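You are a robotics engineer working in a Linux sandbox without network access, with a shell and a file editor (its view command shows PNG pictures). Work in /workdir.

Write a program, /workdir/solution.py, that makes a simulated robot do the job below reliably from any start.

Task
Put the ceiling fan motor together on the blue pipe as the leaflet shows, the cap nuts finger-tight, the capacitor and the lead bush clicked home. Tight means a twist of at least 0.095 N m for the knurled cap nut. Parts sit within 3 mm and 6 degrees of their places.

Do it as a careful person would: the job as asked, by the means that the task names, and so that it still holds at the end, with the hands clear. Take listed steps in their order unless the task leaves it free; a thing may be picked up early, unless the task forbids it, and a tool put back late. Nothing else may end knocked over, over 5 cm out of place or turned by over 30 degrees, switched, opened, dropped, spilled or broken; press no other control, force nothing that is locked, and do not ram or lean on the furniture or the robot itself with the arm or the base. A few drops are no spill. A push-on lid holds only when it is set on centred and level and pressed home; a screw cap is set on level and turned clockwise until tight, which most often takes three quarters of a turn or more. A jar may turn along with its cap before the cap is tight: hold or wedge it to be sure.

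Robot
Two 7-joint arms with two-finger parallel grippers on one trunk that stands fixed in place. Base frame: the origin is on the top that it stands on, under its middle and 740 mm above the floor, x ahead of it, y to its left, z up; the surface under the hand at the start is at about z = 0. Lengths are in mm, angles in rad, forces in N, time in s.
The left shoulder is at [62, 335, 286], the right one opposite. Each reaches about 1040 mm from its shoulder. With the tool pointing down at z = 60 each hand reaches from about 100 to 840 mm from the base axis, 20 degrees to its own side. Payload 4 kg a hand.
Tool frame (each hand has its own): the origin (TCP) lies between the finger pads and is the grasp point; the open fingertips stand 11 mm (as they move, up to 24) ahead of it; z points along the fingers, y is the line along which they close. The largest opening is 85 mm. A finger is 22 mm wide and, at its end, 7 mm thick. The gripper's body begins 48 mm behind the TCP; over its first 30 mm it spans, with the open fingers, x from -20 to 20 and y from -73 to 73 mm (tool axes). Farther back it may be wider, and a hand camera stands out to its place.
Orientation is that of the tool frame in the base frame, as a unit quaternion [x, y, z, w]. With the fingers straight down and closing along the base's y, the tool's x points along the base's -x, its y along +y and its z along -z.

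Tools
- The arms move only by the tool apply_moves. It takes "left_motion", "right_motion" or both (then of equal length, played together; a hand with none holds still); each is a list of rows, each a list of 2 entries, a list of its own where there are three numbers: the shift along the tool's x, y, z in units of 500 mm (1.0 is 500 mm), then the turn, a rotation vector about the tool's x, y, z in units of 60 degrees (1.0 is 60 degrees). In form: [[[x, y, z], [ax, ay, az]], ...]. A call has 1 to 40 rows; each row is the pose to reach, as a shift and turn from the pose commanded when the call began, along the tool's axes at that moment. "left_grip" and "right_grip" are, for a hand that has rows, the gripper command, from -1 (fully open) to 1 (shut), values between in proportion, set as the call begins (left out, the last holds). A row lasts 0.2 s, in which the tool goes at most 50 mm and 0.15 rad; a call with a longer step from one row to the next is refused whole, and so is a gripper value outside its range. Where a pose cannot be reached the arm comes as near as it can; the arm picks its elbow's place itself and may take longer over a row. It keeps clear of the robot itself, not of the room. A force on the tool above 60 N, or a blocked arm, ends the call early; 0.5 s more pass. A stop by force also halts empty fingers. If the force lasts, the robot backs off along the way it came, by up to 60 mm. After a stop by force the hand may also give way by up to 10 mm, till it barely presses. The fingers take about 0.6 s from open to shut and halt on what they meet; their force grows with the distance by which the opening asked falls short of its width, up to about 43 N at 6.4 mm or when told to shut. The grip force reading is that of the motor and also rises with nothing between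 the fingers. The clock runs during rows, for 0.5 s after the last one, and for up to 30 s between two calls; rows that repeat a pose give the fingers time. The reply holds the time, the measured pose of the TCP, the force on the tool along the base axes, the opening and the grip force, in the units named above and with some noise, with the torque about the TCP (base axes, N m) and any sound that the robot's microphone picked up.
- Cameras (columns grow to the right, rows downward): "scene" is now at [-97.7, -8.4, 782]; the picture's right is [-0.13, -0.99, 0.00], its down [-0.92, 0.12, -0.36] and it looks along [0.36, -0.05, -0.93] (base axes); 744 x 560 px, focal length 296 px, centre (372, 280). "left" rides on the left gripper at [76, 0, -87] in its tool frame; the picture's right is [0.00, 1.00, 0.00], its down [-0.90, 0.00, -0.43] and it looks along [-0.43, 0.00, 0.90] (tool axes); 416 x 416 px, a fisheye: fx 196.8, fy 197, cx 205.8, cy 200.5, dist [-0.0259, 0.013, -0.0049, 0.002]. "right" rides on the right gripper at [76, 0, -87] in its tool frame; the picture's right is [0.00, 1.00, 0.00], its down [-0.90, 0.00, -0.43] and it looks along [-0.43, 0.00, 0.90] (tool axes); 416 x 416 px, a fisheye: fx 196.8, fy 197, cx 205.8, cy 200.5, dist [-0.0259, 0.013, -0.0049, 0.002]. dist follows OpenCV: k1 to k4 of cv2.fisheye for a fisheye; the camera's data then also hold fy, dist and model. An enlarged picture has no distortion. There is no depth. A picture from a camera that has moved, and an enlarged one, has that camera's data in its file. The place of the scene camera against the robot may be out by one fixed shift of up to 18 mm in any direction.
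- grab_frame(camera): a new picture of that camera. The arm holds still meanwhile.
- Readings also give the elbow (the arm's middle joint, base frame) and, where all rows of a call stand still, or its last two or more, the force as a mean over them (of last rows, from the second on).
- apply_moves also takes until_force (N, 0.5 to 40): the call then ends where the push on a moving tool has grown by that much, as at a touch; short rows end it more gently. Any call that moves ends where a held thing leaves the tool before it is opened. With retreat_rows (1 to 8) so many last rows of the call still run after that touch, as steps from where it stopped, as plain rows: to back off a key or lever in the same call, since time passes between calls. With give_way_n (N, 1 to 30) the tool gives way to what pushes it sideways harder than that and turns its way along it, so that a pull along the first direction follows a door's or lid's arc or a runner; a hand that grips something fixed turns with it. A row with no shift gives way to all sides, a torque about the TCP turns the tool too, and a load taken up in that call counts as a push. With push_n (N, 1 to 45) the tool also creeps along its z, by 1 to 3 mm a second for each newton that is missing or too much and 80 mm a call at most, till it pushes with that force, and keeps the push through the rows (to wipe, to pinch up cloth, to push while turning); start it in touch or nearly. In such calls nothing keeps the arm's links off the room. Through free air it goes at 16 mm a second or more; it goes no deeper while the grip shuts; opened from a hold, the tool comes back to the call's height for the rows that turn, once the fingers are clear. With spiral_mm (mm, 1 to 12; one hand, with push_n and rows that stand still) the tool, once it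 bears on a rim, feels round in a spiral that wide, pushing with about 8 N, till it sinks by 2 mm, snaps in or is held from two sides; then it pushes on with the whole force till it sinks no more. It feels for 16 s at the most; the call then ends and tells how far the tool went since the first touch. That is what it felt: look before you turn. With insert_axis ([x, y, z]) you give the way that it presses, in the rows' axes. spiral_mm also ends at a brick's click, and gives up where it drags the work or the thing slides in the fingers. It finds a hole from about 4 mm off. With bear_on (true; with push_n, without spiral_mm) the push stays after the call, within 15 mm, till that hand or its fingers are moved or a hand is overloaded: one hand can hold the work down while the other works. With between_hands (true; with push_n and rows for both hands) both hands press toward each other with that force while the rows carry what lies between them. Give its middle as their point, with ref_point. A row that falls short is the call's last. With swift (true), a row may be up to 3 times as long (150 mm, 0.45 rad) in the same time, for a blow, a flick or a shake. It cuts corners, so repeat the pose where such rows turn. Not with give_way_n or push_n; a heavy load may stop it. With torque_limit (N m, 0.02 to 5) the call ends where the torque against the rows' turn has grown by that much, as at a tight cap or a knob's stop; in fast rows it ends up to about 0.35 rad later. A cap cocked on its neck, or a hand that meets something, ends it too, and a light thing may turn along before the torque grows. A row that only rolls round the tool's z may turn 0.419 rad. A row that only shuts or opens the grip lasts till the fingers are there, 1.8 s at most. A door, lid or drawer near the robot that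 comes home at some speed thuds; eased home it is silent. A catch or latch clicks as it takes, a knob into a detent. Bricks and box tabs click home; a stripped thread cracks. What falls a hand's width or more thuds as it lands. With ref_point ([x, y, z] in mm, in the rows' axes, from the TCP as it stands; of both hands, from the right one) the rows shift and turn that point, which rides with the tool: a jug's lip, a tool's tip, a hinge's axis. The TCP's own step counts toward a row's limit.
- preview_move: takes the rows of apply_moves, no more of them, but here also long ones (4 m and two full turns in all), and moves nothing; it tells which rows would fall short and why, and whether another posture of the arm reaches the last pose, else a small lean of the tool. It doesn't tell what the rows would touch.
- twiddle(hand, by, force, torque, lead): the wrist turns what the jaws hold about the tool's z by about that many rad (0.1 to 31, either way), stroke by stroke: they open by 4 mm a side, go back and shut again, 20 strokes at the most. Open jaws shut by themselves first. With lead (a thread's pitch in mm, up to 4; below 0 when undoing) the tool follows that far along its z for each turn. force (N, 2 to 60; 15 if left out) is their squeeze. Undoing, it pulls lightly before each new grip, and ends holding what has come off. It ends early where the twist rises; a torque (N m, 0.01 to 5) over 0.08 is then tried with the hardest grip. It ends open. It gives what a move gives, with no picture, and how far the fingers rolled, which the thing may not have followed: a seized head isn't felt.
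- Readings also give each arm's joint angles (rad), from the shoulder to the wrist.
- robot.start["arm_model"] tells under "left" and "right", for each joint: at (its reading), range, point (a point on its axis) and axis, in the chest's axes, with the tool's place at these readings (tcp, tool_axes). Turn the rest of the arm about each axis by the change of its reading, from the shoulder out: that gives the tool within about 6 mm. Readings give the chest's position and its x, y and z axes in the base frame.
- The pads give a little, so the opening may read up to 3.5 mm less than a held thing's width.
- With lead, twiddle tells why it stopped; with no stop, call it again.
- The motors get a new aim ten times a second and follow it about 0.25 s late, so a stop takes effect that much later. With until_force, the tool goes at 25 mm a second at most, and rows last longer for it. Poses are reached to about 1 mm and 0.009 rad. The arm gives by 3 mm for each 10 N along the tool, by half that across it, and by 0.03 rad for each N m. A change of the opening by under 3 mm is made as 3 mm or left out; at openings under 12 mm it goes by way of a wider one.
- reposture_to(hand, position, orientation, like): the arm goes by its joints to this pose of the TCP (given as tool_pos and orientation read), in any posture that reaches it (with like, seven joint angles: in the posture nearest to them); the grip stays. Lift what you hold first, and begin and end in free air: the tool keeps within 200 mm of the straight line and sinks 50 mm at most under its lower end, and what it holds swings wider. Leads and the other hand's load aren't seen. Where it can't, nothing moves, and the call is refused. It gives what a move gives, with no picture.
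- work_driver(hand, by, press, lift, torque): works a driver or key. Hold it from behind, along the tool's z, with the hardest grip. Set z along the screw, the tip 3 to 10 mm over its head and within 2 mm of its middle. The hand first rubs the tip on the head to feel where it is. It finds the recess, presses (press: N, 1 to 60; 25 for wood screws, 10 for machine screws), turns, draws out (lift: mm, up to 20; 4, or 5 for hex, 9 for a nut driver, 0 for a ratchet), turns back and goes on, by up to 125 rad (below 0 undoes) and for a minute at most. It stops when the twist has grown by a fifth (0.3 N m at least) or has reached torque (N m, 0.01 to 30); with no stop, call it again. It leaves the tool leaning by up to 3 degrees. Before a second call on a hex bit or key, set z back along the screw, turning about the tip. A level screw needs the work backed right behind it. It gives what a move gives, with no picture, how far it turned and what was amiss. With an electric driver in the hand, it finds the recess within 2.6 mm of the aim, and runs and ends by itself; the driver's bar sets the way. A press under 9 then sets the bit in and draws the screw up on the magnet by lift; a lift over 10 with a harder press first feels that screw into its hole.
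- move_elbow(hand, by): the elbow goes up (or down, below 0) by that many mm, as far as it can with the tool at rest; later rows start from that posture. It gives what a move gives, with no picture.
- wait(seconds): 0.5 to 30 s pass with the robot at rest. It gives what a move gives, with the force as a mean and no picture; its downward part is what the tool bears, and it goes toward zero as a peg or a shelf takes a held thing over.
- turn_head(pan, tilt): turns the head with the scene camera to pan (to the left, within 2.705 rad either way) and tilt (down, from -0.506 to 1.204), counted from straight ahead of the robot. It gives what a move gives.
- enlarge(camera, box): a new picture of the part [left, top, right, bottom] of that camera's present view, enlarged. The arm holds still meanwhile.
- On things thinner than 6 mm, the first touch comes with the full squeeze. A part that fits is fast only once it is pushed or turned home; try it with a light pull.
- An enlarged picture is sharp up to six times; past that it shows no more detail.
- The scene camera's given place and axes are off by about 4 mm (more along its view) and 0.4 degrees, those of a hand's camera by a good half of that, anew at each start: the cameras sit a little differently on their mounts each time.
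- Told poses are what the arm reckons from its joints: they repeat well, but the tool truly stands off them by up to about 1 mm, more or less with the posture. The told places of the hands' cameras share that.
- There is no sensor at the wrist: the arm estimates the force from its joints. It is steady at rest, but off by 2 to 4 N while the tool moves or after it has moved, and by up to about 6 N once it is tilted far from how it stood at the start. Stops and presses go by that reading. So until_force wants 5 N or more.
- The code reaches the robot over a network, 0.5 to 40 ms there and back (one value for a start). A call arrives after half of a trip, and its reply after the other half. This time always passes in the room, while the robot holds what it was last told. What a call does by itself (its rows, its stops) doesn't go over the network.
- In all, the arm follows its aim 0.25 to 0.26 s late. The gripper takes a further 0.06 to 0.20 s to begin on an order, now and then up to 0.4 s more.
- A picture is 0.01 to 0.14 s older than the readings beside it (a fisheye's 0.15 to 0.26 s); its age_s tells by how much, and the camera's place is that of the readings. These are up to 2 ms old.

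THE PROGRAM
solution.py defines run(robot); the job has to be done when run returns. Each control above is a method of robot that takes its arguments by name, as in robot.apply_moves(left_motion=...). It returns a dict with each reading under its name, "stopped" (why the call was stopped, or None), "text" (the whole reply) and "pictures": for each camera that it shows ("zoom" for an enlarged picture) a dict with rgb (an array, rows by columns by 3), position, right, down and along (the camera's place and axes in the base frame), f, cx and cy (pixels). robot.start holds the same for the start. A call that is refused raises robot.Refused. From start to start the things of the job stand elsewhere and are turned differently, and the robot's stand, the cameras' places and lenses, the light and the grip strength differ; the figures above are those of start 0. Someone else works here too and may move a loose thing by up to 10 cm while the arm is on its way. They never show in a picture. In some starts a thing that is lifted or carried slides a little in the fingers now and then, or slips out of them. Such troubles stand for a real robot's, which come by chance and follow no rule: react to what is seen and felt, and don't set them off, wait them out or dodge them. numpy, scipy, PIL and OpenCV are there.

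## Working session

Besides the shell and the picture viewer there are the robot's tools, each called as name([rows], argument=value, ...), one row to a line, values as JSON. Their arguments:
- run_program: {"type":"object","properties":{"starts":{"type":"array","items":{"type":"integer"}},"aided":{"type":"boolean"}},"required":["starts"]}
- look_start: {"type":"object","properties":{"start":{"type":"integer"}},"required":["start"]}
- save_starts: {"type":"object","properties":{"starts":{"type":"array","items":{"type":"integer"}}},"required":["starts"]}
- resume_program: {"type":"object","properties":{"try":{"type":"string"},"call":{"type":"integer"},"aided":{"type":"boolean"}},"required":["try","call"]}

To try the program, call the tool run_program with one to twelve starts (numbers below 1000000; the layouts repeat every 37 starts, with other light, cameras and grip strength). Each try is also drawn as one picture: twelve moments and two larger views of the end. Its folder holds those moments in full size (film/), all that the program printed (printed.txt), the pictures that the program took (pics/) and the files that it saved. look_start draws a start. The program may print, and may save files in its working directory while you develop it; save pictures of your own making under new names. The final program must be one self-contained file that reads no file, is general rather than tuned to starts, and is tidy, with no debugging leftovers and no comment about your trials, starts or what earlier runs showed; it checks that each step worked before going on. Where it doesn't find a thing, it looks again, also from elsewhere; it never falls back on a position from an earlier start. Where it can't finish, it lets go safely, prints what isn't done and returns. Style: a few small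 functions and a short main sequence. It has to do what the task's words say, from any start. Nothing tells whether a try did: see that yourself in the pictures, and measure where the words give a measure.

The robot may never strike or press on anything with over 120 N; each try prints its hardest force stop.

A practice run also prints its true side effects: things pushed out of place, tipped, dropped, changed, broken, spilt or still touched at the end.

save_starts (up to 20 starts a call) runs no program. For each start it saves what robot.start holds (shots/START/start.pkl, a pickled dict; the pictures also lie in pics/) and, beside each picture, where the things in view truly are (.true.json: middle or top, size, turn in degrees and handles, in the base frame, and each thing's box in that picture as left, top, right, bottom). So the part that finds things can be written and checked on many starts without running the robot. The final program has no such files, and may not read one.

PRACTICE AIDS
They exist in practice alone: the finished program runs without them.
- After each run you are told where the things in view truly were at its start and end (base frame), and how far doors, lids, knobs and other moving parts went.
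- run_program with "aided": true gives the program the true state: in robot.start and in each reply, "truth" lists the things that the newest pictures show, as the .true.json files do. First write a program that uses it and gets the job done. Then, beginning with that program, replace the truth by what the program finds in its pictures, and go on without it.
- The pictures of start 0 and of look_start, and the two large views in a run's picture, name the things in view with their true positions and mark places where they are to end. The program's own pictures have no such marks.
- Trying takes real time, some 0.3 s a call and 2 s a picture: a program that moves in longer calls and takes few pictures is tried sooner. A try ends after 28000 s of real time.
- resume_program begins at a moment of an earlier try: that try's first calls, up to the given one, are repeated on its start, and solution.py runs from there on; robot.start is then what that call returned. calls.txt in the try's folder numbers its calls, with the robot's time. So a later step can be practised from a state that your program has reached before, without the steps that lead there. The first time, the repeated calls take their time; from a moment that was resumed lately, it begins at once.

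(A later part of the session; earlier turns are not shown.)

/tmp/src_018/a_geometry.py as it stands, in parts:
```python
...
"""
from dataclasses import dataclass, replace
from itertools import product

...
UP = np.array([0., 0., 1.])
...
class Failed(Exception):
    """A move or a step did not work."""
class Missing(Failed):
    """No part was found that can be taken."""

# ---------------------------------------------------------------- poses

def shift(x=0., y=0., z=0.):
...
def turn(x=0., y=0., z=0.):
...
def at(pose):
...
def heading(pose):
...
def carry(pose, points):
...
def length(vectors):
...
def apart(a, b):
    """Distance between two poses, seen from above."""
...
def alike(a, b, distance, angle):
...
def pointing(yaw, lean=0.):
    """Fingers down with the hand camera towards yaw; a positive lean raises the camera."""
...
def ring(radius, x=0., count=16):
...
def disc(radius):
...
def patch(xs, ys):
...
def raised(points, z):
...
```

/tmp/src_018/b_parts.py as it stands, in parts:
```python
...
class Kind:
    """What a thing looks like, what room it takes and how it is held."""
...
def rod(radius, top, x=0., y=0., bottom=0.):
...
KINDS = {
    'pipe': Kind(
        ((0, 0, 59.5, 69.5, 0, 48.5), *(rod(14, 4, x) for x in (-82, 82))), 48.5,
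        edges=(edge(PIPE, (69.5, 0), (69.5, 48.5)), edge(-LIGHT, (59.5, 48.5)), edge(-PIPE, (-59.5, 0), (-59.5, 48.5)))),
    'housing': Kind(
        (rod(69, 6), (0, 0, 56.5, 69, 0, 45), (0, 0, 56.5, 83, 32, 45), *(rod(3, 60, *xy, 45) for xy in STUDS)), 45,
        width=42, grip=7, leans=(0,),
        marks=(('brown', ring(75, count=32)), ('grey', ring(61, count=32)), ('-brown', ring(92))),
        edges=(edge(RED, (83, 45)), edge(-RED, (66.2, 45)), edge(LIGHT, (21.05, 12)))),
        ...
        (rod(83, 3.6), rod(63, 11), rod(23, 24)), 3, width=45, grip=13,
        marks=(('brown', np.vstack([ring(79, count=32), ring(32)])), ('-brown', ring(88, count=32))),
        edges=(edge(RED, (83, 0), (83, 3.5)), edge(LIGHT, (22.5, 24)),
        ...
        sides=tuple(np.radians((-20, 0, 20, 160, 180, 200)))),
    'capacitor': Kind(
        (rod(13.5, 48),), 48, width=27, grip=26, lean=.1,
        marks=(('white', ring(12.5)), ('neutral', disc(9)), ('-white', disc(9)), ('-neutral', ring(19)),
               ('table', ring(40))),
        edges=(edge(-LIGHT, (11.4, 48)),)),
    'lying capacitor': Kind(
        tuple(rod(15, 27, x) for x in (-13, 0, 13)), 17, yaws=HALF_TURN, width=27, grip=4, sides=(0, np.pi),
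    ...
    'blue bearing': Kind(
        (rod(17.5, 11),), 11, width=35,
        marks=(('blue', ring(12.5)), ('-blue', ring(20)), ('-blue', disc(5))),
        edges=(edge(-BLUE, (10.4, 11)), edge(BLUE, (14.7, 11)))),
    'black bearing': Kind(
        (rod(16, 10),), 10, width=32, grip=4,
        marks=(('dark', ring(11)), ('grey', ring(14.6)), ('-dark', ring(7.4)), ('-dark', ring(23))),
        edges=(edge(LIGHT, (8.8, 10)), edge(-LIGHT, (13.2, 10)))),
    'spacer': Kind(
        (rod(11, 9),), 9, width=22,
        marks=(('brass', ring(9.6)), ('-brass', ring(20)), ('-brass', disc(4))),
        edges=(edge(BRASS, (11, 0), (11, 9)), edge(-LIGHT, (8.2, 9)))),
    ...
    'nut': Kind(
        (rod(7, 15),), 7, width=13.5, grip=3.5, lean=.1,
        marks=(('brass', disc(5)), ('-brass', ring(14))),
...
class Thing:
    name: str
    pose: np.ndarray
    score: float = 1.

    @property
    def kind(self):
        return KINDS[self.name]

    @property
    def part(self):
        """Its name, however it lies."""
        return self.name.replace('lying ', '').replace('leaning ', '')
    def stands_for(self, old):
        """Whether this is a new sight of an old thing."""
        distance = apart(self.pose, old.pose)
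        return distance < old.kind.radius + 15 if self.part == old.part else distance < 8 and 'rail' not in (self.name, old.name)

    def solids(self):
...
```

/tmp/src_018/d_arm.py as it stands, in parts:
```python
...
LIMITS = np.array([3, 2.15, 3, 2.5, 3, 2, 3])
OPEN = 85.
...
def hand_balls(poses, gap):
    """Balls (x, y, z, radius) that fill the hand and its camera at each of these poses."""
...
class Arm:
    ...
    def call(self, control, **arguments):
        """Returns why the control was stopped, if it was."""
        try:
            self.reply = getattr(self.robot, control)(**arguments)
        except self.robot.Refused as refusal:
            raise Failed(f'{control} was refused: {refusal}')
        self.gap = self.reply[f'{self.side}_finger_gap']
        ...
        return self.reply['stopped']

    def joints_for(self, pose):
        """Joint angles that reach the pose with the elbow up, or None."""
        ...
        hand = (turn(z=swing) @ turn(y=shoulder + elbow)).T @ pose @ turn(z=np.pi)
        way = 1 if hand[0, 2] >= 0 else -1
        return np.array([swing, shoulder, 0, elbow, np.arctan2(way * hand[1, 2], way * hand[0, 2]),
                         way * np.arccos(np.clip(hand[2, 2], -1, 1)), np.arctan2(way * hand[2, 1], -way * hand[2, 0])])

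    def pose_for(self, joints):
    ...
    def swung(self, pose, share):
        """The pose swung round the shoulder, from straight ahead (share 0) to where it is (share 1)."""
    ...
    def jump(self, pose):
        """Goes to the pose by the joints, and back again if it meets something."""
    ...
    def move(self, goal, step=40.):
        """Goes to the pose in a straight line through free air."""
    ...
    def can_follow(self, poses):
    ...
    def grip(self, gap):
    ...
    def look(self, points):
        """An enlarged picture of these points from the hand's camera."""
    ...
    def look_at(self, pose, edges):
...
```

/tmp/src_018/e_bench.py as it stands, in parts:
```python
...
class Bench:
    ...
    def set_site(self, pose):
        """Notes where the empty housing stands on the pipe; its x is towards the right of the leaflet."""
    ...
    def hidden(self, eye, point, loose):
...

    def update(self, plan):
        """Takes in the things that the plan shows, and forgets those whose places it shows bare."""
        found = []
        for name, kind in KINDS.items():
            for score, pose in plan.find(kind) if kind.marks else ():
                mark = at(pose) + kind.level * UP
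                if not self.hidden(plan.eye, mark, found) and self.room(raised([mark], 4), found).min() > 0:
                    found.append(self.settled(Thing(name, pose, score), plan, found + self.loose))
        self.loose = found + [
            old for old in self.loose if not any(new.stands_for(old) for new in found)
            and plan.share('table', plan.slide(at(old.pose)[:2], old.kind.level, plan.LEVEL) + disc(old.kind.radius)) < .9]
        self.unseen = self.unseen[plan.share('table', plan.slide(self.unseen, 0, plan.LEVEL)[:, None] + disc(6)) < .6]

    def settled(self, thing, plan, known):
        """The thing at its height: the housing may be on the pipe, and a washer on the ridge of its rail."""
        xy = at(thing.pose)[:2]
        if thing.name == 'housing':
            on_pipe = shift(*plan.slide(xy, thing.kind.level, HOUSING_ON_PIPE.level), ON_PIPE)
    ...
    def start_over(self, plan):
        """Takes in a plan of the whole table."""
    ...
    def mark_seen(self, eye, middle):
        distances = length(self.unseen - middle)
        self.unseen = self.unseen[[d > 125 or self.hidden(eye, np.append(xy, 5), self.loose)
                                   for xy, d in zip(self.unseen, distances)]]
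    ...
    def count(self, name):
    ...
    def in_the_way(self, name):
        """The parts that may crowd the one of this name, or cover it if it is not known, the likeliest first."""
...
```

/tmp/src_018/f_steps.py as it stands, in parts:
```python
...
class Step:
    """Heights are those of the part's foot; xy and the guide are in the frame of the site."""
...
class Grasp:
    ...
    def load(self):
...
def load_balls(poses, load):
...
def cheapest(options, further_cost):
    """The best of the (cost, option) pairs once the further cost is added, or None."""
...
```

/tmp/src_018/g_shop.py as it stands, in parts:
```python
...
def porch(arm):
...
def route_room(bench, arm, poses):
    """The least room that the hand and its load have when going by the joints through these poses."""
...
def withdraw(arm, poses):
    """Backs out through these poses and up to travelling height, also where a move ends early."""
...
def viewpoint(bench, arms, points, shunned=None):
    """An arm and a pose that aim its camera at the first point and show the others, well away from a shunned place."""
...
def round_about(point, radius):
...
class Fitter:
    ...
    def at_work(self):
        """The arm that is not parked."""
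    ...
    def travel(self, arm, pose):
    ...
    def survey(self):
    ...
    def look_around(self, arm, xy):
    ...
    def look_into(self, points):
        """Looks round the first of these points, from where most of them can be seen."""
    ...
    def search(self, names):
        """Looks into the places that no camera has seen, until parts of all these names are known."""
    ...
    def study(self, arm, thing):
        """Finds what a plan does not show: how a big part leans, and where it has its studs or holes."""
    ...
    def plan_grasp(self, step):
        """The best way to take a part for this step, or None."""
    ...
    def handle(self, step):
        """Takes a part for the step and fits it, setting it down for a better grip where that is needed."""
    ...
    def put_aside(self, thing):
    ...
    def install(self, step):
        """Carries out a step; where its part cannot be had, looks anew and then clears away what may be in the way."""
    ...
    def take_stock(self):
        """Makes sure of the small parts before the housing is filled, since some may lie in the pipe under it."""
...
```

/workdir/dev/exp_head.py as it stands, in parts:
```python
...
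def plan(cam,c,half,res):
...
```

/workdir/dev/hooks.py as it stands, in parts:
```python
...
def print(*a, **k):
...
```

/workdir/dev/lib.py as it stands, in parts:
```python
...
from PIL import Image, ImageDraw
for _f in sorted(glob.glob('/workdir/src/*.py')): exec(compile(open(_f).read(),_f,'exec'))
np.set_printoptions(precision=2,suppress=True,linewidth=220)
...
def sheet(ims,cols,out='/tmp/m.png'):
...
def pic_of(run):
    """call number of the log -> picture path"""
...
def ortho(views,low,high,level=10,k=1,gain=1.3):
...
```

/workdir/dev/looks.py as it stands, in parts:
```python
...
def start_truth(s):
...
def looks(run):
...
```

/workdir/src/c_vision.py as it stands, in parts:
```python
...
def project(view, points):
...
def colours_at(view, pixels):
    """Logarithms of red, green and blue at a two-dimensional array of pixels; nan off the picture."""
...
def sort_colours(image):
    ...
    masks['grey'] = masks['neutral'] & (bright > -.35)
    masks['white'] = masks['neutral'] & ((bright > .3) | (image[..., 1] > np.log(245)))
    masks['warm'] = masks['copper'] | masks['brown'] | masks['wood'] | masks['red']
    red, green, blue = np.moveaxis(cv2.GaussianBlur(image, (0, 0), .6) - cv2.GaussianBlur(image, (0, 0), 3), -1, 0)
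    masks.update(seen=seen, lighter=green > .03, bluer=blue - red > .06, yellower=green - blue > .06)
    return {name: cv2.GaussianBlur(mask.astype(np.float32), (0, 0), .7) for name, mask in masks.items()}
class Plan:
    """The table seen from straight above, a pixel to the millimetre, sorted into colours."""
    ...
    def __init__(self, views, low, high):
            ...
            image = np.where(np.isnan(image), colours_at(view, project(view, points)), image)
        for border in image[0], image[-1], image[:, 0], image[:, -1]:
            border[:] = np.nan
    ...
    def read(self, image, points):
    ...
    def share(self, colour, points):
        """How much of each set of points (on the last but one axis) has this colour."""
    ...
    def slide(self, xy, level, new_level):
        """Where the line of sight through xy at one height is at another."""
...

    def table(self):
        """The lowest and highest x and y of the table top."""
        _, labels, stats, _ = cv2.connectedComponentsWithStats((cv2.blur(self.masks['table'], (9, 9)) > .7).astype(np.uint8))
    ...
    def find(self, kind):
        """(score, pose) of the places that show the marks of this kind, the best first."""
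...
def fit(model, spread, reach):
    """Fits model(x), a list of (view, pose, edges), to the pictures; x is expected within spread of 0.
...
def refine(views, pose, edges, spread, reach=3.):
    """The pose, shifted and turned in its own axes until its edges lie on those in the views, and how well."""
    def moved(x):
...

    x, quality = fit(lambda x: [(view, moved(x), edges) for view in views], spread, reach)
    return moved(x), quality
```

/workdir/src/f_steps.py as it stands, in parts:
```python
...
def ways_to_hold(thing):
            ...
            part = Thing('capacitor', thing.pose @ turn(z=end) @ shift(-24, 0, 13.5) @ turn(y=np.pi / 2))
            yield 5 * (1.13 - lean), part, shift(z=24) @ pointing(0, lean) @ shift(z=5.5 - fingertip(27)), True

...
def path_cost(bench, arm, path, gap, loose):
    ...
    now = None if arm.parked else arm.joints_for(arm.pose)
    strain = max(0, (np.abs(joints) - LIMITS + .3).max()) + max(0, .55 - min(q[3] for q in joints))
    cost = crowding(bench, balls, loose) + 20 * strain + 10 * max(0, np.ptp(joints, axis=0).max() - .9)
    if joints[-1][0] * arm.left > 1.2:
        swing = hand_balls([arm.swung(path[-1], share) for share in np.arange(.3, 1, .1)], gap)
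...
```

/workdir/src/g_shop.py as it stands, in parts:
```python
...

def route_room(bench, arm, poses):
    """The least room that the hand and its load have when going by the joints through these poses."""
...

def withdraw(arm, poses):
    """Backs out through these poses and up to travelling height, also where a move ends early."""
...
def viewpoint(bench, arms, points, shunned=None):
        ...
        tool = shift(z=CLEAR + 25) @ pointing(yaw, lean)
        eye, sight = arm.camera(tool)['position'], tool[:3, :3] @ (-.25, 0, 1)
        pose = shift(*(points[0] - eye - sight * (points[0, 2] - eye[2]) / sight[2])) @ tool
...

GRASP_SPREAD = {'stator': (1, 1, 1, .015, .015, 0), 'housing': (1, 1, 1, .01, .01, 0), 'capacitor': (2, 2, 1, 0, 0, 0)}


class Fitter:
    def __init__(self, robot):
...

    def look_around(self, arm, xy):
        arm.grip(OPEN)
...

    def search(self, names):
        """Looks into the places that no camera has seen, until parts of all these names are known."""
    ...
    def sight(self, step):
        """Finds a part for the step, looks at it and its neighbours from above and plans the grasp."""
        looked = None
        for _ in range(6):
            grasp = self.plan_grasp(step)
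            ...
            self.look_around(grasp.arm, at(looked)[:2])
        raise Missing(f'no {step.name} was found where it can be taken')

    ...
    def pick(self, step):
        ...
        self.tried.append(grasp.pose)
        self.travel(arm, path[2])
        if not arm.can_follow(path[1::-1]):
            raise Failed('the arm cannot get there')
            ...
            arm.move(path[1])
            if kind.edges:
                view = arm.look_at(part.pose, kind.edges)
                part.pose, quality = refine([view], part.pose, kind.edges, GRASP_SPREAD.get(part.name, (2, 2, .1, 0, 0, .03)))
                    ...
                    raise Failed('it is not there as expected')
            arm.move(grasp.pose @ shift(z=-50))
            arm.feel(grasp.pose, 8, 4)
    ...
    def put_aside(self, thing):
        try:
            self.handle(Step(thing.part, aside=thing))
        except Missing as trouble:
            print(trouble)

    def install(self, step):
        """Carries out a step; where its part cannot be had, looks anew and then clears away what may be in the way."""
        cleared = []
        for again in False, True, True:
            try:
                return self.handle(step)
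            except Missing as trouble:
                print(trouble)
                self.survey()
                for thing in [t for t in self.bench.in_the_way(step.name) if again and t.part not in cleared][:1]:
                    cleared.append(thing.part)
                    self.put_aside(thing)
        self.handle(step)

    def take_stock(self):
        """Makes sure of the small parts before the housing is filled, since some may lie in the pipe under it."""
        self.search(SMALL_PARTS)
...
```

View /tmp/m.png

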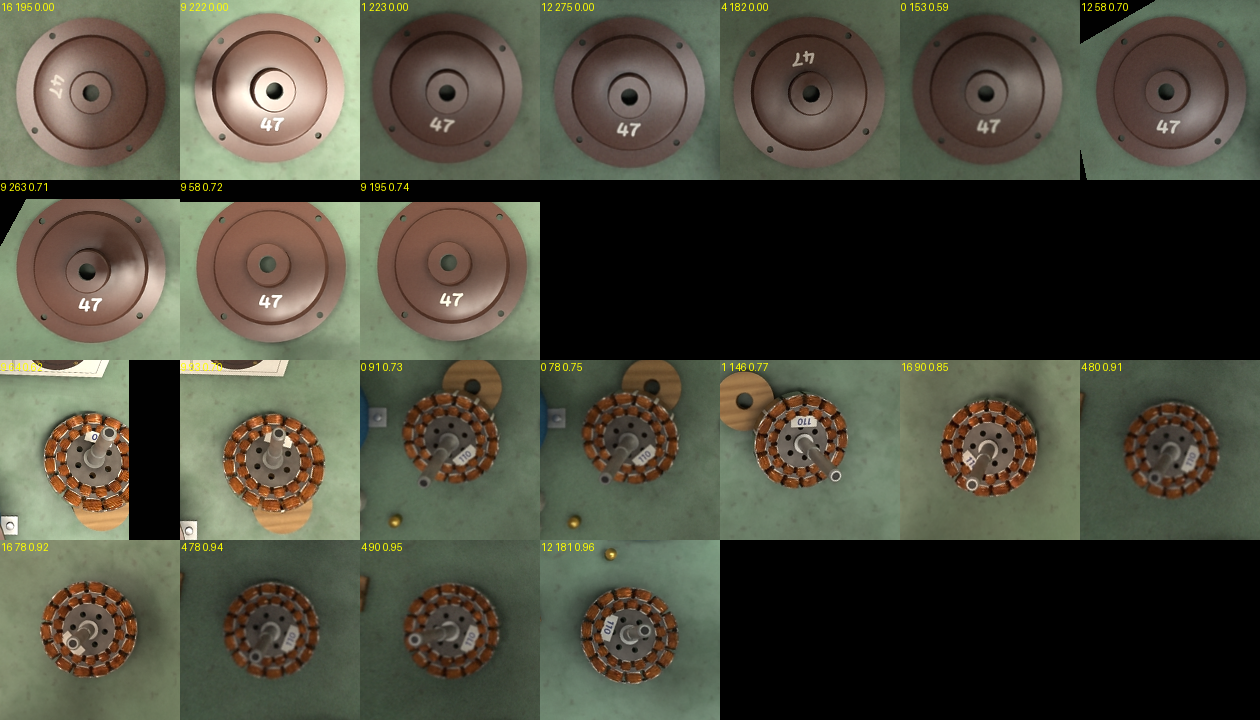

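```bash
cd /workdir; python3 - <<'EOF'
def sub(p,*pairs):
    p='/workdir/src/'+p; s=open(p).read()
    for a,b in pairs:
        assert s.count(a)==1,(p,a,s.count(a)); s=s.replace(a,b)
    open(p,'w').write(s)
def cut(p,a,b):
    s=open('/workdir/src/'+p).read(); i=s.index(a); return s[i:s.index(b,i)]

sub('a_geometry.py',('''# ---------------------------------------------------------------- poses''','''class NoWay(Failed):
    """The robot has refused a move."""


# ---------------------------------------------------------------- poses'''))

cap=cut('b_parts.py',"    'capacitor': Kind(","    'lying capacitor'")
sub('b_parts.py',(cap,''),("    'spacer': Kind(",cap+"    'spacer': Kind("),
("marks=(('brown', ring(75, count=32)), ('grey', ring(61, count=32)), ('-brown', ring(92))),",
 "marks=(('ruddy', ring(75, count=32)), ('grey', ring(61, count=32)), ('-ruddy', ring(61)), ('-ruddy', ring(92))),"),
("marks=(('brown', np.vstack([ring(79, count=32), ring(32)])), ('-brown', ring(88, count=32))),",
 "marks=(('ruddy', np.vstack([ring(79, count=32), ring(58)])), ('-ruddy', ring(88, count=32)), ('-copper', ring(46))),"),
("""        (rod(17.5, 11),), 11, width=35,
        marks=(('blue', ring(12.5)), ('-blue', ring(20)), ('-blue', disc(5))),""",
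"""        (rod(17.5, 11),), 11, least=.35, width=35,
        marks=(('bluer', ring(12.5)), ('lighter', ring(16)), ('lighter', ring(9)), ('-bluer', ring(7)), ('-lighter', ring(20))),"""),
("""        (rod(16, 10),), 10, width=32, grip=4,
        marks=(('dark', ring(11)), ('grey', ring(14.6)), ('-dark', ring(7.4)), ('-dark', ring(23))),""",
"""        (rod(16, 10),), 10, least=.35, width=32, grip=4,
        marks=(('lighter', ring(14.4)), ('lighter', ring(7.5)), ('-bluer', ring(12)),
               *(('-lighter', ring(radius)) for radius in (4, 11, 18))),"""),
("""        (rod(11, 9),), 9, width=22,
        marks=(('brass', ring(9.6)), ('-brass', ring(20)), ('-brass', disc(4))),""",
"""        (rod(11, 9),), 9, least=.6, width=22,
        marks=(('yellower', ring(9.6)), ('-yellower', ring(18)), ('-yellower', disc(2)), ('-warm', ring(18))),"""),
("""        return distance < old.kind.radius + 15 if self.part == old.part else distance < 8 and 'rail' not in (self.name, old.name)
""","""        if self.part == old.part:
            return distance < old.kind.radius + 15
        return distance < 8 and 'rail' not in (self.name, old.name)
"""),
("    score: float = 1.\n","    score: float = 1.    # 0 once it was not there when it was to be taken\n"))

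sub('c_vision.py',
("    masks.update(seen=seen, lighter","    masks.update(seen=seen, ruddy=hue[..., 0] > .06, lighter"),
("""    def table(self):
""","""    def share_at(self, colour, thing, points):
        return self.share(colour, self.slide(carry(thing.pose, raised(points, 0))[:, :2], thing.kind.level, self.LEVEL))

    def bare(self, thing):
        return self.share_at('table', thing, disc(thing.kind.radius))

    def takes_in(self, thing):
        return self.share_at('seen', thing, ring(thing.kind.radius + 4)) > .9

    def table(self):
"""),
("""    x, quality = fit(lambda x: [(view, moved(x), edges) for view in views], spread, reach)
    return moved(x), quality
""","""    x, quality = fit(lambda x: [(view, moved(x), edges) for view in views], spread, reach)
    return moved(x), quality


def locate(view, part):
    \"\"\"The pose of a part in a close view, which may show it a few millimetres off, or None.\"\"\"
    lying = part.pose[2, 2] < .5
    spread = {'stator': (1, 1, 1, .015, .015, 0), 'housing': (1, 1, 1, .01, .01, 0)}.get(part.name, (2, 2, .1, 0, 0, .03))
    best, pose = 0, None
    for xy in np.vstack([(0, 0), ring(4.5, count=6)])[:7 if part.name != 'stator' else 1]:
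        found, quality = refine([view], shift(*xy) @ part.pose, part.kind.edges, (.1, 2, 2, .02, 0, 0) if lying else spread)
        if quality > max(best + .05, .3):
            best, pose = quality, found
        if best > .85:
            break
    return None if lying and best and not shows_dark_end(view, pose) else pose


def shows_dark_end(view, pose):
    shades = colours_at(view, project(view, carry(pose, raised(disc(8), 48))[None]))
    return np.median(shades[..., 1]) < np.log(np.median(view['rgb'][..., 1]) + 4) - .5
"""))

sub('d_arm.py',
("            raise Failed(f'{control} was refused: {refusal}')","            raise NoWay(f'{control} was refused: {refusal}')"),
("        way = 1 if hand[0, 2] >= 0 else -1\n","        way = 1 if hand[0, 2] >= -.5 * abs(hand[1, 2]) else -1\n"))

sub('e_bench.py',
(cut('e_bench.py',"    def update(self, plan):","        self.unseen = self.unseen[plan.share"),
'''    def update(self, plan):
        """Takes in the things that the plan shows, and forgets those that it shows to be gone."""
        found, fitted = [], {thing.name for thing in self.fixed} - {'nut', 'washer'}
        old = [thing for thing in self.loose if plan.bare(thing) < .9 and (thing.score or not plan.takes_in(thing))]
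        for name, kind in KINDS.items():
            for score, pose in plan.find(kind) if kind.marks else ():
                new, mark = Thing(name, pose, score), at(pose) + kind.level * UP
                covering = found + [thing for thing in old if thing.kind.radius > 1.4 * kind.radius and thing.part != new.part]
                if (new.part not in fitted and plan.takes_in(new) and not self.hidden(plan.eye, mark, covering)
                        and self.room(raised([mark], 4), covering).min() > 0):
                    found.append(self.settled(new, plan, found + old))
                    old = [thing for thing in old
                           if not new.stands_for(thing) and not (thing.part == new.part and plan.bare(thing) > .4)]
        self.loose = found + old
'''),
('''        """The thing at its height: the housing may be on the pipe, and a washer on the ridge of its rail."""
        xy = at(thing.pose)[:2]
''','''        """The thing as it lies: the housing maybe on the pipe, a washer on its rail, a capacitor's print towards x."""
        xy = at(thing.pose)[:2]
        if thing.name == 'lying capacitor':
            ahead, behind = (plan.share_at('lighter', thing, way * patch(range(4, 18), range(-7, 8))) for way in (1, -1))
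            thing.pose = thing.pose @ turn(z=np.pi * (behind > ahead))
'''),
("d > 125 or","d > 110 or"))

sub('f_steps.py',
("            yield 5 * (1.13 - lean), part,","            yield 5 * (1.13 - lean) + 13 * end, part,"),
("    strain = max(0, (np.abs(joints) - LIMITS + .3).max()) + max(0, .55 - min(q[3] for q in joints))\n",
 "    strain = max(0, (np.abs(joints) - LIMITS + .3).max()) + max(0, .55 - min(q[3] for q in joints))\n    strain += .2 * max(0, abs(joints[0][4]) - .8)\n"))

sub('g_shop.py',
(cut('g_shop.py',"def route_room(","def withdraw("),
'''def leg_cost(bench, arm, start, end):
    """What speaks against going by the joints from one pose to the next: little room, or a wide swing."""
    a, b = arm.joints_for(start), arm.joints_for(end)
    if a is None or b is None:
        return 1e4
    passed = [arm.pose_for(a + (b - a) * t) for t in np.linspace(0, 1, 25)]
    balls = np.vstack([hand_balls(passed, arm.gap)] + ([load_balls(passed, arm.load)] if arm.load else []))
    room = min(bench.room(balls, bench.loose).min(), (balls[:, 2] - balls[:, 3]).min() - 40)
    track, line = np.array([at(pose) for pose in passed]), np.linspace(at(start), at(end), 25)
    swing = max(length(track[:, None] - line).min(1).max() - 190, line[:, 2].min() - track[:, 2].min() - 45)
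    return 10 * max(0, 20 - room) + max(0, swing)


def routes(bench, arm, pose):
    """Ways from where the hand is to a pose, each a list of poses, the best first."""
    middle = shift(330, 120 * arm.left, 340) @ pointing(-.66 * arm.left)
    above, ahead = [shift(z=90) @ arm.pose, shift(z=90) @ pose], [arm.swung(arm.pose, 0), arm.swung(pose, 0)]
    ways = [[], above[:1], above[1:], [middle], [porch(arm)], ahead[:1], ahead[1:], above, [above[0], middle, above[1]],
            [ahead[0], middle], [middle, ahead[1]]]
    while ways:
        best = cheapest([(rank, rank) for rank in range(len(ways))], lambda rank, _: sum(
            leg_cost(bench, arm, a, b) for a, b in zip([arm.pose, *ways[rank]], [*ways[rank], pose])))
        yield ways.pop(best) + [pose]


def go(bench, arm, pose):
    """Takes a hand to a pose in free air, by a way round where the direct one is tight or refused."""
    if alike(arm.pose, pose, 40, .2):
        return arm.move(pose)
    withdraw(arm, [])
    for route in islice(routes(bench, arm, pose), 4):
        with suppress(NoWay):
            for point in route:
                arm.jump(point)
            return
    raise Failed('the arm finds no way there')


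'''),
("tool[:3, :3] @ (-.25, 0, 1)","tool[:3, :3] @ (-.15, 0, 1)"),
(cut('g_shop.py',"GRASP_SPREAD = ","class Fitter"),"\n"[:0]),
(cut('g_shop.py',"    def look_around(","    def search("),
'''    def look_into(self, points, arms=()):
        """Looks round the first of these points, from where most of them can be seen, with one of these arms if it can."""
        choice, xy = viewpoint(self.bench, arms, points) or viewpoint(self.bench, self.arms, points), points[0, :2]
        if choice:
            self.travel(*choice)
            choice[0].grip(OPEN)
            view = choice[0].look(raised(xy + ring(125), 0))
            self.bench.update(Plan([view], xy - 190, xy + 190))
            self.bench.mark_seen(view['position'], xy)

'''),
(cut('g_shop.py',"        looked = None\n","        raise Missing(f'no"),
'''        looked = []
        for _ in range(6):
            grasp = self.plan_grasp(step)
            if not grasp:
                break
            pose, kind = grasp.thing.pose, grasp.thing.kind
            if looked and apart(pose, looked[-1]) < 60:
                self.study(self.at_work(), grasp.thing)
                return self.plan_grasp(step) or grasp
            looked.append(pose)
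            self.look_into(round_about(at(pose) + (kind.height + 3) * UP, kind.radius), [grasp.arm])
'''),
(cut('g_shop.py',"            if kind.edges:\n                view = arm.look_at(part","            arm.move(grasp.pose @ shift(z=-50))"),
'''            pose = locate(arm.look_at(part.pose, kind.edges), part) if kind.edges else part.pose
            if pose is None:
                raise Failed('it is not there as expected')
            part.pose = pose
'''),
("        self.travel(arm, path[2])\n        if not arm.can_follow(path[1::-1]):","        grasp.thing.score = 0\n        self.travel(arm, path[2])\n        if not arm.can_follow(path[1::-1]):"),
(cut('g_shop.py',"    def install(","    def take_stock("),
'''    def install(self, step):
        """Carries out a step; where its part cannot be had, looks anew, searches, and clears away what may be in the way."""
        cleared = []
        for attempt in range(6):
            with suppress(Missing):
                return self.handle(step)
            if attempt % 2:
                self.search([step.name] * (1 + (attempt > 1) * self.bench.count(step.name)))
                continue
            for thing in [t for t in self.bench.in_the_way(step.name) if attempt and t.part not in cleared][:1]:
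                cleared.append(thing.part)
                self.put_aside(thing)
            self.survey()
        self.handle(step)

'''),
('''        try:
            self.handle(Step(thing.part, aside=thing))
        except Missing as trouble:
            print(trouble)
''','''        with suppress(Missing):
            self.handle(Step(thing.part, aside=thing))
'''))
sub('a_geometry.py',("from dataclasses import","from contextlib import suppress\nfrom dataclasses import"),("from itertools import product","from itertools import islice, product"))
EOF
cat > /tmp/ev7.py <<'EOF'
"""replay: head plan, then the hand looks; report phantoms and losses"""
exec(open('/workdir/dev/lib.py').read()); exec(open('/workdir/dev/looks.py').read())
from multiprocessing import Pool
D=[l for l in pickle.load(open('/tmp/looks.pkl','rb')) if l['f']>200]
def same(t,n,c,tol): return t.name==n and length(at(t.pose)[:2]-c)<tol+t.kind.radius/4
def head(s):
    d=pickle.load(open(f'/workdir/runs/015_start{s}/data.pkl','rb')); V=d['tiles']+[d['cam']]; p=Plan(V,(-200,-750),(1000,800)); b=Bench(p)
    H=[t for t in d['truth'] if 'housing' in t['name']][0]; v=max(V[:-1],key=lambda v:-length(project(v,at(b.housing.pose))-(372,280)))
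    f=refine([v],b.housing.pose,b.housing.kind.edges,(6,6,12,0,0,0),4)[0]; e=np.array([*H['centre'][:2],38])-at(f)
    b.set_site(shift(*H['centre'][:2])@turn(z=heading(b.site)))
    p=Plan([dict(v,position=v['position']+e) for v in V],(-200,-750),(1000,800)); b.start_over(p); T=start_truth(s)
    out=[f'== {s} head: FALSE '+', '.join('%s %.0f,%.0f %.2f'%(t.name,*at(t.pose)[:2],t.score) for t in b.loose if t.name not in('rail','rest') and not any(same(t,n,c,12) for n,c in T))+' MISSING '+', '.join('%s %.0f,%.0f'%(n,*c) for n,c in T if n!='rest' and not any(same(t,n,c,12) for t in b.loose))+' | low: '+', '.join('%s %.2f'%(t.name,t.score) for t in b.loose if t.score<.7)]
    out.append('   cap yaw '+str([np.degrees(heading(t.pose)).round() for t in b.loose if 'capac' in t.name])+str([t['yaw'] for t in d['truth'] if 'running' in t['name']]))
    first=list(b.loose)
    for run in sorted({l['run'] for l in D if l['run'].endswith(f'start{s}')}):
        b.loose=list(first); seen=set(); was=T; b.fixed=b.fixed[:2]
        for l in [l for l in D if l['run']==run]:
            for n,c in was:
                if not any(n==m and length(c-k)<1 for m,k in l['present']): b.loose=[t for t in b.loose if not same(t,n,c,14)]
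            was=l['present']; before=list(b.loose); v=load(l['path']); b.update(Plan([v],l['aim']-190,l['aim']+190))
            for t in b.loose:
                key=(t.name,*(at(t.pose)[:2]/30).round())
                if t not in before and t.name not in('rail','rest') and not any(same(t,n,c,12) for n,c in was) and key not in seen:
                    seen.add(key); out.append('   %s %d new false %s %.0f,%.0f %.2f'%(run,l['id'],t.name,*at(t.pose)[:2],t.score))
                if t not in before and t.name=='lying capacitor': out[1]+=' %.0f'%np.degrees(heading(t.pose))
            for n,c in was:
                if any(same(t,n,c,12) for t in before) and not any(same(t,n,c,12) for t in b.loose): out.append('   %s %d LOST %s %s'%(run,l['id'],n,c))
                elif n!='rest' and length(c-l['aim'])<70 and not any(same(t,n,c,12) for t in b.loose if t not in before) and (n,*c) not in seen: seen.add((n,*c)); out.append('   %s %d not seen %s %s'%(run,l['id'],n,c))
    return '\n'.join(out)
if __name__=='__main__':
    for o in Pool(2).imap(head,[0,1,3,4,5,6,7,9,12,13,16,17]): print(o)
EOF
time OMP_NUM_THREADS=1 python3 /tmp/ev7.py
```

```text
multiprocessing.pool.RemoteTraceback: 
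"""
Traceback (most recent call last):
  File "/tmp/ev7.py", line 8, in head
    H=[t for t in d['truth'] if 'housing' in t['name']][0]; v=max(V[:-1],key=lambda v:-length(project(v,at(b.housing.pose))-(372,280)))
      ~~~~~~~~~~~~~~~~~~~~~~~~~~~~~~~~~~~~~~~~~~~~~~~~~^^^
IndexError: list index out of range
"""

The above exception was the direct cause of the following exception:

Traceback (most recent call last):
  File "/tmp/ev7.py", line 31, in <module>
    for o in Pool(2).imap(head,[0,1,3,4,5,6,7,9,12,13,16,17]): print(o)
             ~~~~~~~~~~~~^^^^^^^^^^^^^^^^^^^^^^^^^^^^^^^^^^^^
IndexError: list index out of range

real	0m3.988s
user	0m6.354s
sys	0m1.037s
```

```bash
cd /workdir; python3 - <<'EOF'
s=open('/tmp/ev7.py').read()
i=s.index("    H=[t for t"); j=s.index("    p=Plan([dict(v,position")
s=s[:i]+'''    b.start_over(p); T=start_truth(s); M=[(at(t.pose)[:2],c) for t in b.loose for n,c in T if same(t,n,c,25) and t.kind.radius<20]
    A=np.vstack([np.column_stack([np.eye(2),(a-p.eye[:2])/p.eye[2]]) for a,c in M]); e=np.linalg.lstsq(A,np.concatenate([c-a for a,c in M]),rcond=None)[0]
    p=Plan([dict(v,position=v['position']+e) for v in V],(-200,-750),(1000,800)); b=Bench(p)
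'''+s[j:]
open('/tmp/ev7.py','w').write(s)
EOF
time OMP_NUM_THREADS=1 python3 /tmp/ev7.py
```

```text
== 0 head: FALSE  MISSING nut 148,417 | low: leaning stator 0.66
   cap yaw [np.float64(173.0)][95.0] -176 -177 -177 -175 -175 -176 -177 -175 174 -175 -176 -176 -177 -178 -176 -177 -175 -176 -176 -175 -175 -176 -176 -175
   016_start0 54 new false capacitor 120,-65 0.62
   016_start0 78 LOST nut [207.  24.]
   016_start0 252 LOST nut [ 210. -107.]
   016_start0 383 new false nut 282,134 0.96
   018_start0 67 new false capacitor 118,-66 0.61
   018_start0 91 LOST nut [207.  24.]
   018_start0 144 LOST nut [207.  24.]
   018_start0 144 LOST nut [ 210. -107.]
== 1 head: FALSE  MISSING  | low: leaning stator 0.63, rest 0.67, lying capacitor 0.54
   cap yaw [np.float64(-115.0)][-22.0] -114 -112 -107 120
   018_start1 54 new false capacitor 536,-357 0.66
   018_start1 54 LOST lying capacitor [526. -98.]
   018_start1 74 new false bush 425,-140 0.90
   018_start1 83 LOST nut [224.  34.]
   018_start1 85 LOST nut [242. 432.]
   018_start1 85 LOST nut [350.  -4.]
   018_start1 104 new false black bearing 539,-410 0.82
   018_start1 104 new false capacitor 548,-412 0.67
   018_start1 104 LOST black bearing [ 523. -357.]
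   018_start1 104 LOST lying capacitor [526. -98.]
   018_start1 251 LOST nut [224.  34.]
   018_start1 275 LOST nut [199. 133.]
   018_start1 299 LOST nut [350.  -4.]
   018_start1 423 LOST nut [242. 432.]
   018_start1 467 new false nut 282,-22 0.98
   018_start1 511 new false nut 279,6 0.94
   018_start1 613 new false lying capacitor 483,-180 0.50
== 3 head: FALSE  MISSING  | low: 
   cap yaw [np.float64(95.0)][-113.0]
== 4 head: FALSE  MISSING bush 520,73 | low: lying capacitor 0.63
   cap yaw [np.float64(32.0)][123.0] 34 34 34 34
   016_start4 54 new false capacitor 233,-128 0.76
   016_start4 54 LOST nut [244. 392.]
   016_start4 54 LOST nut [191. 224.]
   016_start4 117 new false leaning stator 194,87 0.93
   018_start4 54 new false nut 480,114 0.99
   018_start4 56 new false capacitor 232,-127 0.83
   018_start4 56 LOST nut [244. 392.]
   018_start4 56 LOST nut [191. 224.]
   018_start4 158 new false blue bearing 547,-257 0.75
   018_start4 182 LOST nut [191. 224.]
   018_start4 211 new false cover 446,268 0.96
   018_start4 211 new false leaning stator 451,272 0.48
   018_start4 215 LOST nut [148. -39.]
   018_start4 217 new false capacitor 220,-243 0.62
   018_start4 279 LOST nut [244. 392.]
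   018_start4 327 LOST nut [148. -39.]
== 5 head: FALSE  MISSING  | low: blue bearing 0.67
   cap yaw [np.float64(-174.0)][96.0]
== 6 head: FALSE  MISSING spacer 213,-462 | low: blue bearing 0.50
   cap yaw [np.float64(-33.0)][-122.0]
== 7 head: FALSE  MISSING  | low: 
   cap yaw [np.float64(171.0)][87.0]
== 9 head: FALSE  MISSING black bearing 531,94 | low: leaning stator 0.49, rest 0.52, clip 0.70
   cap yaw [np.float64(-41.0)][53.0] -40 -35 -34 -40 -36 -35 -34
   016_start9 56 LOST nut [247. 120.]
   016_start9 60 LOST nut [194. 247.]
   016_start9 62 LOST nut [240. 442.]
   016_start9 66 new false capacitor 539,86 0.59
   016_start9 66 LOST lying capacitor [124. -23.]
   016_start9 136 LOST nut [194. 247.]
   016_start9 153 LOST nut [247. 120.]
   016_start9 189 new false nut 337,233 0.55
   016_start9 193 LOST nut [247. 120.]
   016_start9 197 LOST nut [240. 442.]
   016_start9 201 LOST nut [194. 247.]
   016_start9 224 LOST nut [247. 120.]
   016_start9 224 LOST nut [194. 247.]
   016_start9 277 LOST nut [240. 442.]
   016_start9 593 LOST nut [247. 120.]
   016_start9 599 LOST nut [240. 442.]
   016_start9 609 LOST nut [194. 247.]
   016_start9 611 LOST nut [240. 442.]
== 12 head: FALSE  MISSING  | low: lying capacitor 0.55
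   cap yaw [np.float64(-84.0)][1.0] -87 -91
   018_start12 60 LOST nut [345. 377.]
   018_start12 60 LOST nut [298. 430.]
   018_start12 66 new false capacitor 392,-217 0.66
   018_start12 66 LOST lying capacitor [ 644. -190.]
   018_start12 138 new false capacitor 372,-237 0.64
   018_start12 155 new false capacitor 380,-239 0.65
   018_start12 208 not seen spacer [ 428. -268.]
   018_start12 222 new false spacer 350,-294 0.71
   018_start12 222 LOST spacer [ 428. -268.]
   018_start12 275 new false leaning stator 456,290 0.43
   018_start12 375 LOST nut [297. 139.]
   018_start12 399 new false nut 164,108 0.92
   018_start12 427 LOST nut [297. 139.]
   018_start12 499 new false nut 336,178 1.00
   018_start12 499 new false nut 275,26 0.94
   018_start12 573 new false capacitor 475,-30 0.61
== 13 head: FALSE  MISSING washer 172,407, nut 112,390 | low: blue bearing 0.67
   cap yaw [np.float64(106.0)][-164.0]
== 16 head: FALSE  MISSING  | low: 
   cap yaw [np.float64(-102.0)][164.0] -100 -105 -101 -103
   016_start16 54 new false capacitor 286,-168 0.70
   016_start16 117 not seen spacer [475.   8.]
   016_start16 147 new false spacer 463,72 0.97
   016_start16 195 new false washer 813,62 1.00
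   016_start16 257 new false washer 735,47 1.00
   016_start16 257 new false washer 864,59 0.89
   016_start16 257 LOST washer [735.  63.]
   016_start16 316 new false washer 736,47 1.00
   016_start16 316 not seen washer [735.  63.]
   016_start16 501 LOST nut [617. 123.]
   016_start16 558 LOST nut [617. 123.]
   016_start16 563 LOST nut [ 629. -146.]
   016_start16 622 LOST nut [ 629. -146.]
   016_start16 626 LOST nut [679. 164.]
   016_start16 639 LOST nut [ 629. -146.]
   016_start16 686 new false washer 743,45 0.99
   016_start16 686 LOST nut [617. 123.]
== 17 head: FALSE  MISSING nut 185,444, nut 98,515, nut 199,531 | low: 
   cap yaw [np.float64(2.0)][83.0]
real	4m42.203s
user	8m56.054s
sys	0m12.784s
```

```bash
cd /workdir; cat > /tmp/sub.py <<'EOF'
def sub(p,*pairs):
    p='/workdir/src/'+p; s=open(p).read()
    for a,b in pairs:
        assert s.count(a)==1,(p,a,s.count(a)); s=s.replace(a,b)
    open(p,'w').write(s)
def cut(p,a,b):
    s=open('/workdir/src/'+p).read(); i=s.index(a); return s[i:s.index(b,i)]
EOF
python3 - <<'EOF'
exec(open('/tmp/sub.py').read())
sub('c_vision.py',("image[0], image[-1], image[:, 0], image[:, -1]:","image[:3], image[-3:], image[:, :3], image[:, -3:]:"))
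sub('e_bench.py',(cut('e_bench.py',"                new, mark = Thing(name","                    found.append(self.settled"),
'''                new = Thing(name, pose, score)
                bigger = [thing for thing in old if thing.kind.radius > 1.4 * kind.radius and thing.part != new.part]
                if new.part not in fitted and plan.takes_in(new) and not self.explained(new, plan, found + bigger):
'''),
('''    def settled(self''','''    def explained(self, thing, plan, known):
        """Whether the line of sight to a supposed thing meets one that is known."""
        level = thing.kind.level if thing.name == 'washer' else 5
        end = np.append(plan.slide(at(thing.pose)[:2], thing.kind.level, level), level)
        return self.hidden(plan.eye, end, known) or self.room(raised([end], 4), known).min() < 0

    def settled(self'''))
sub('b_parts.py',("('-white', disc(9)), ('-neutral', ring(19)),\n               ('table', ring(40))),","('-lighter', ring(7)), ('-neutral', ring(19)),\n               ('table', ring(40))),"))
EOF
python3 - <<'EOF'
exec(open('/workdir/dev/lib.py').read())
ims=[]
def show(V,c,z,r=40):
    c=np.array(c,float); p=Plan(V,c-100,c+100); im=ortho(V,c-r,c+r,10,2.5,1.0); ims.append(im)
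    for m in 'yellower','warm','brass':
        ims.append(Image.fromarray((255*p.masks[m][100-r:100+r,100-r:100+r][::-1,::-1]).astype(np.uint8)).resize(im.size))
d=pickle.load(open('/workdir/runs/015_start6/data.pkl','rb')); show(d['tiles'],(213,-462),9)
show([load(pic_of('018_start12')[208])],(428,-268),9)
show([load(pic_of('018_start1')[74])],(425,-140),9)
show([load(pic_of('016_start9')[189])],(337,233),9)
d=pickle.load(open('/workdir/runs/015_start3/data.pkl','rb')); show(d['tiles'],[t['centre'][:2] for t in d['truth'] if 'running' in t['name']][0],9)
show([load(pic_of('018_start12')[573])],(478,-30),9)
sheet(ims,8)
EOF
```

```text
(no output)
```

View /tmp/m.png

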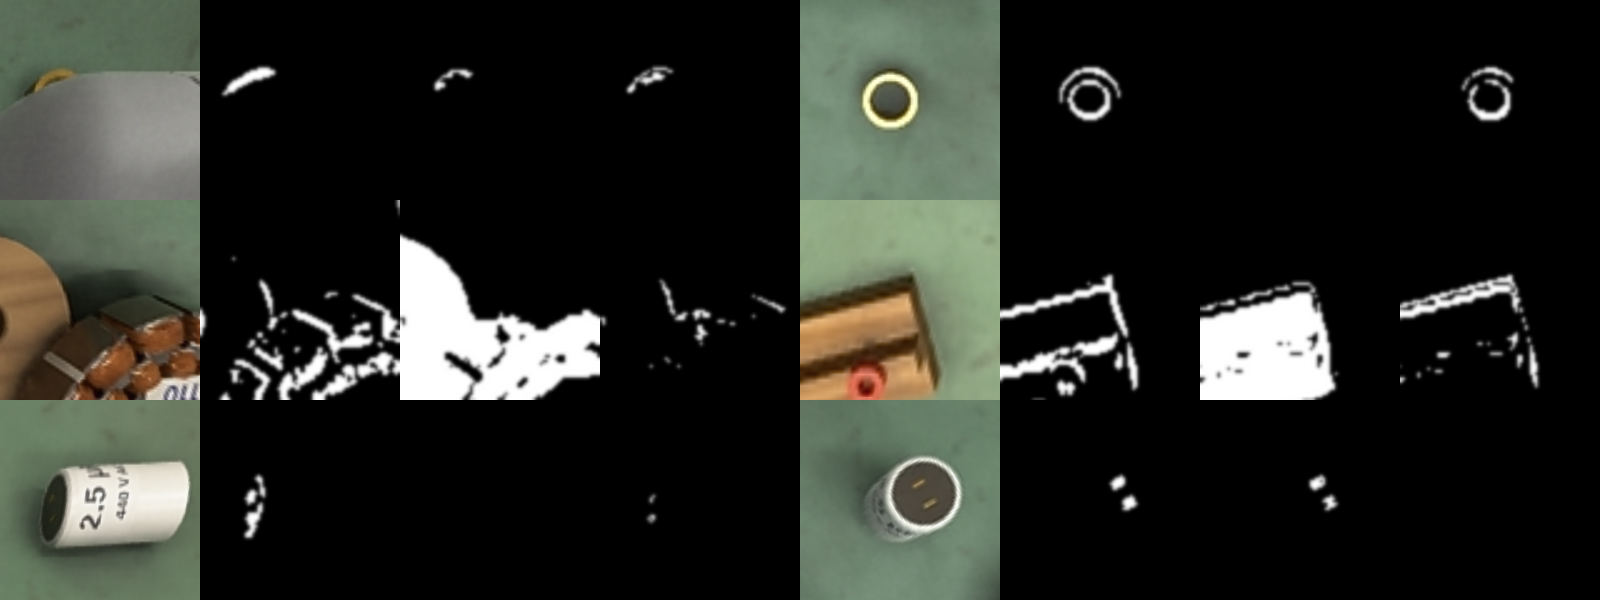

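```bash
cd /workdir; python3 - <<'EOF'
exec(open('/tmp/sub.py').read())
sub('b_parts.py',("('-lighter', ring(7)), ('-neutral', ring(19)),\n               ('table', ring(40))),","('-white', disc(9)), ('-neutral', ring(19)),\n               ('table', ring(40))),"),
("(rod(7, 15),), 7, width","(rod(7, 15),), 7, least=.6, width"))
sub('c_vision.py',("    masks['white'] = masks['neutral'] & ((bright > .3) | (image[..., 1] > np.log(245)))\n",
"    glaring = image[..., 1] > np.log(245)\n    masks['white'] = masks['neutral'] & ((bright > .3) | glaring)\n"),
("    masks.update(seen=seen, ruddy=hue[..., 0] > .06, lighter=green > .03, bluer=blue - red > .06, yellower=green - blue > .06)\n",
"    masks.update(seen=seen, ruddy=hue[..., 0] > .06, lighter=green > .03, bluer=blue - red > .06,\n                 yellower=(green - blue > .06) | (glaring & (hue[..., 1] < -.2)))\n"))
EOF
sed -i 's/for l in \[l for l in D if l\[.run.\]==run\]:/for l in [l for l in D if l["run"]==run][:45]:/' /tmp/ev7.py
time OMP_NUM_THREADS=1 python3 /tmp/ev7.py | grep -v 'cap yaw'
```

```text
== 0 head: FALSE  MISSING nut 148,417 | low: leaning stator 0.66
   016_start0 383 new false nut 282,134 0.96
== 1 head: FALSE  MISSING  | low: leaning stator 0.63, rest 0.67, lying capacitor 0.54
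   018_start1 74 new false bush 425,-140 0.90
   018_start1 104 new false black bearing 539,-410 0.82
   018_start1 104 LOST black bearing [ 523. -357.]
   018_start1 467 new false nut 282,-22 0.98
   018_start1 511 new false nut 279,6 0.94
   018_start1 613 new false lying capacitor 483,-180 0.50
== 3 head: FALSE  MISSING  | low: 
== 4 head: FALSE  MISSING bush 520,73 | low: lying capacitor 0.63
   016_start4 117 new false leaning stator 194,87 0.93
   018_start4 54 new false nut 480,114 0.99
   018_start4 158 new false blue bearing 547,-257 0.75
   018_start4 211 new false cover 446,268 0.96
== 5 head: FALSE  MISSING  | low: blue bearing 0.67
== 6 head: FALSE  MISSING spacer 213,-462 | low: blue bearing 0.50
== 7 head: FALSE  MISSING  | low: 
== 9 head: FALSE  MISSING black bearing 531,94 | low: leaning stator 0.49, clip 0.70
== 12 head: FALSE  MISSING  | low: lying capacitor 0.55
   018_start12 222 new false spacer 350,-294 0.80
   018_start12 222 LOST spacer [ 428. -268.]
   018_start12 224 not seen spacer [ 428. -268.]
   018_start12 399 new false nut 164,108 0.92
   018_start12 499 new false nut 275,26 0.94
   018_start12 573 new false capacitor 475,-30 0.61
== 13 head: FALSE  MISSING washer 172,407, nut 112,390 | low: blue bearing 0.67
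== 16 head: FALSE  MISSING  | low: 
   016_start16 117 not seen spacer [475.   8.]
   016_start16 147 new false spacer 463,72 0.97
   016_start16 195 new false washer 813,62 1.00
   016_start16 257 new false washer 735,47 1.00
   016_start16 257 new false washer 864,59 0.89
   016_start16 257 LOST washer [735.  63.]
   016_start16 316 new false washer 736,47 1.00
   016_start16 316 not seen washer [735.  63.]
== 17 head: FALSE  MISSING nut 185,444, nut 98,515, nut 199,531 | low: 
real	4m17.880s
user	8m3.925s
sys	0m12.254s
```

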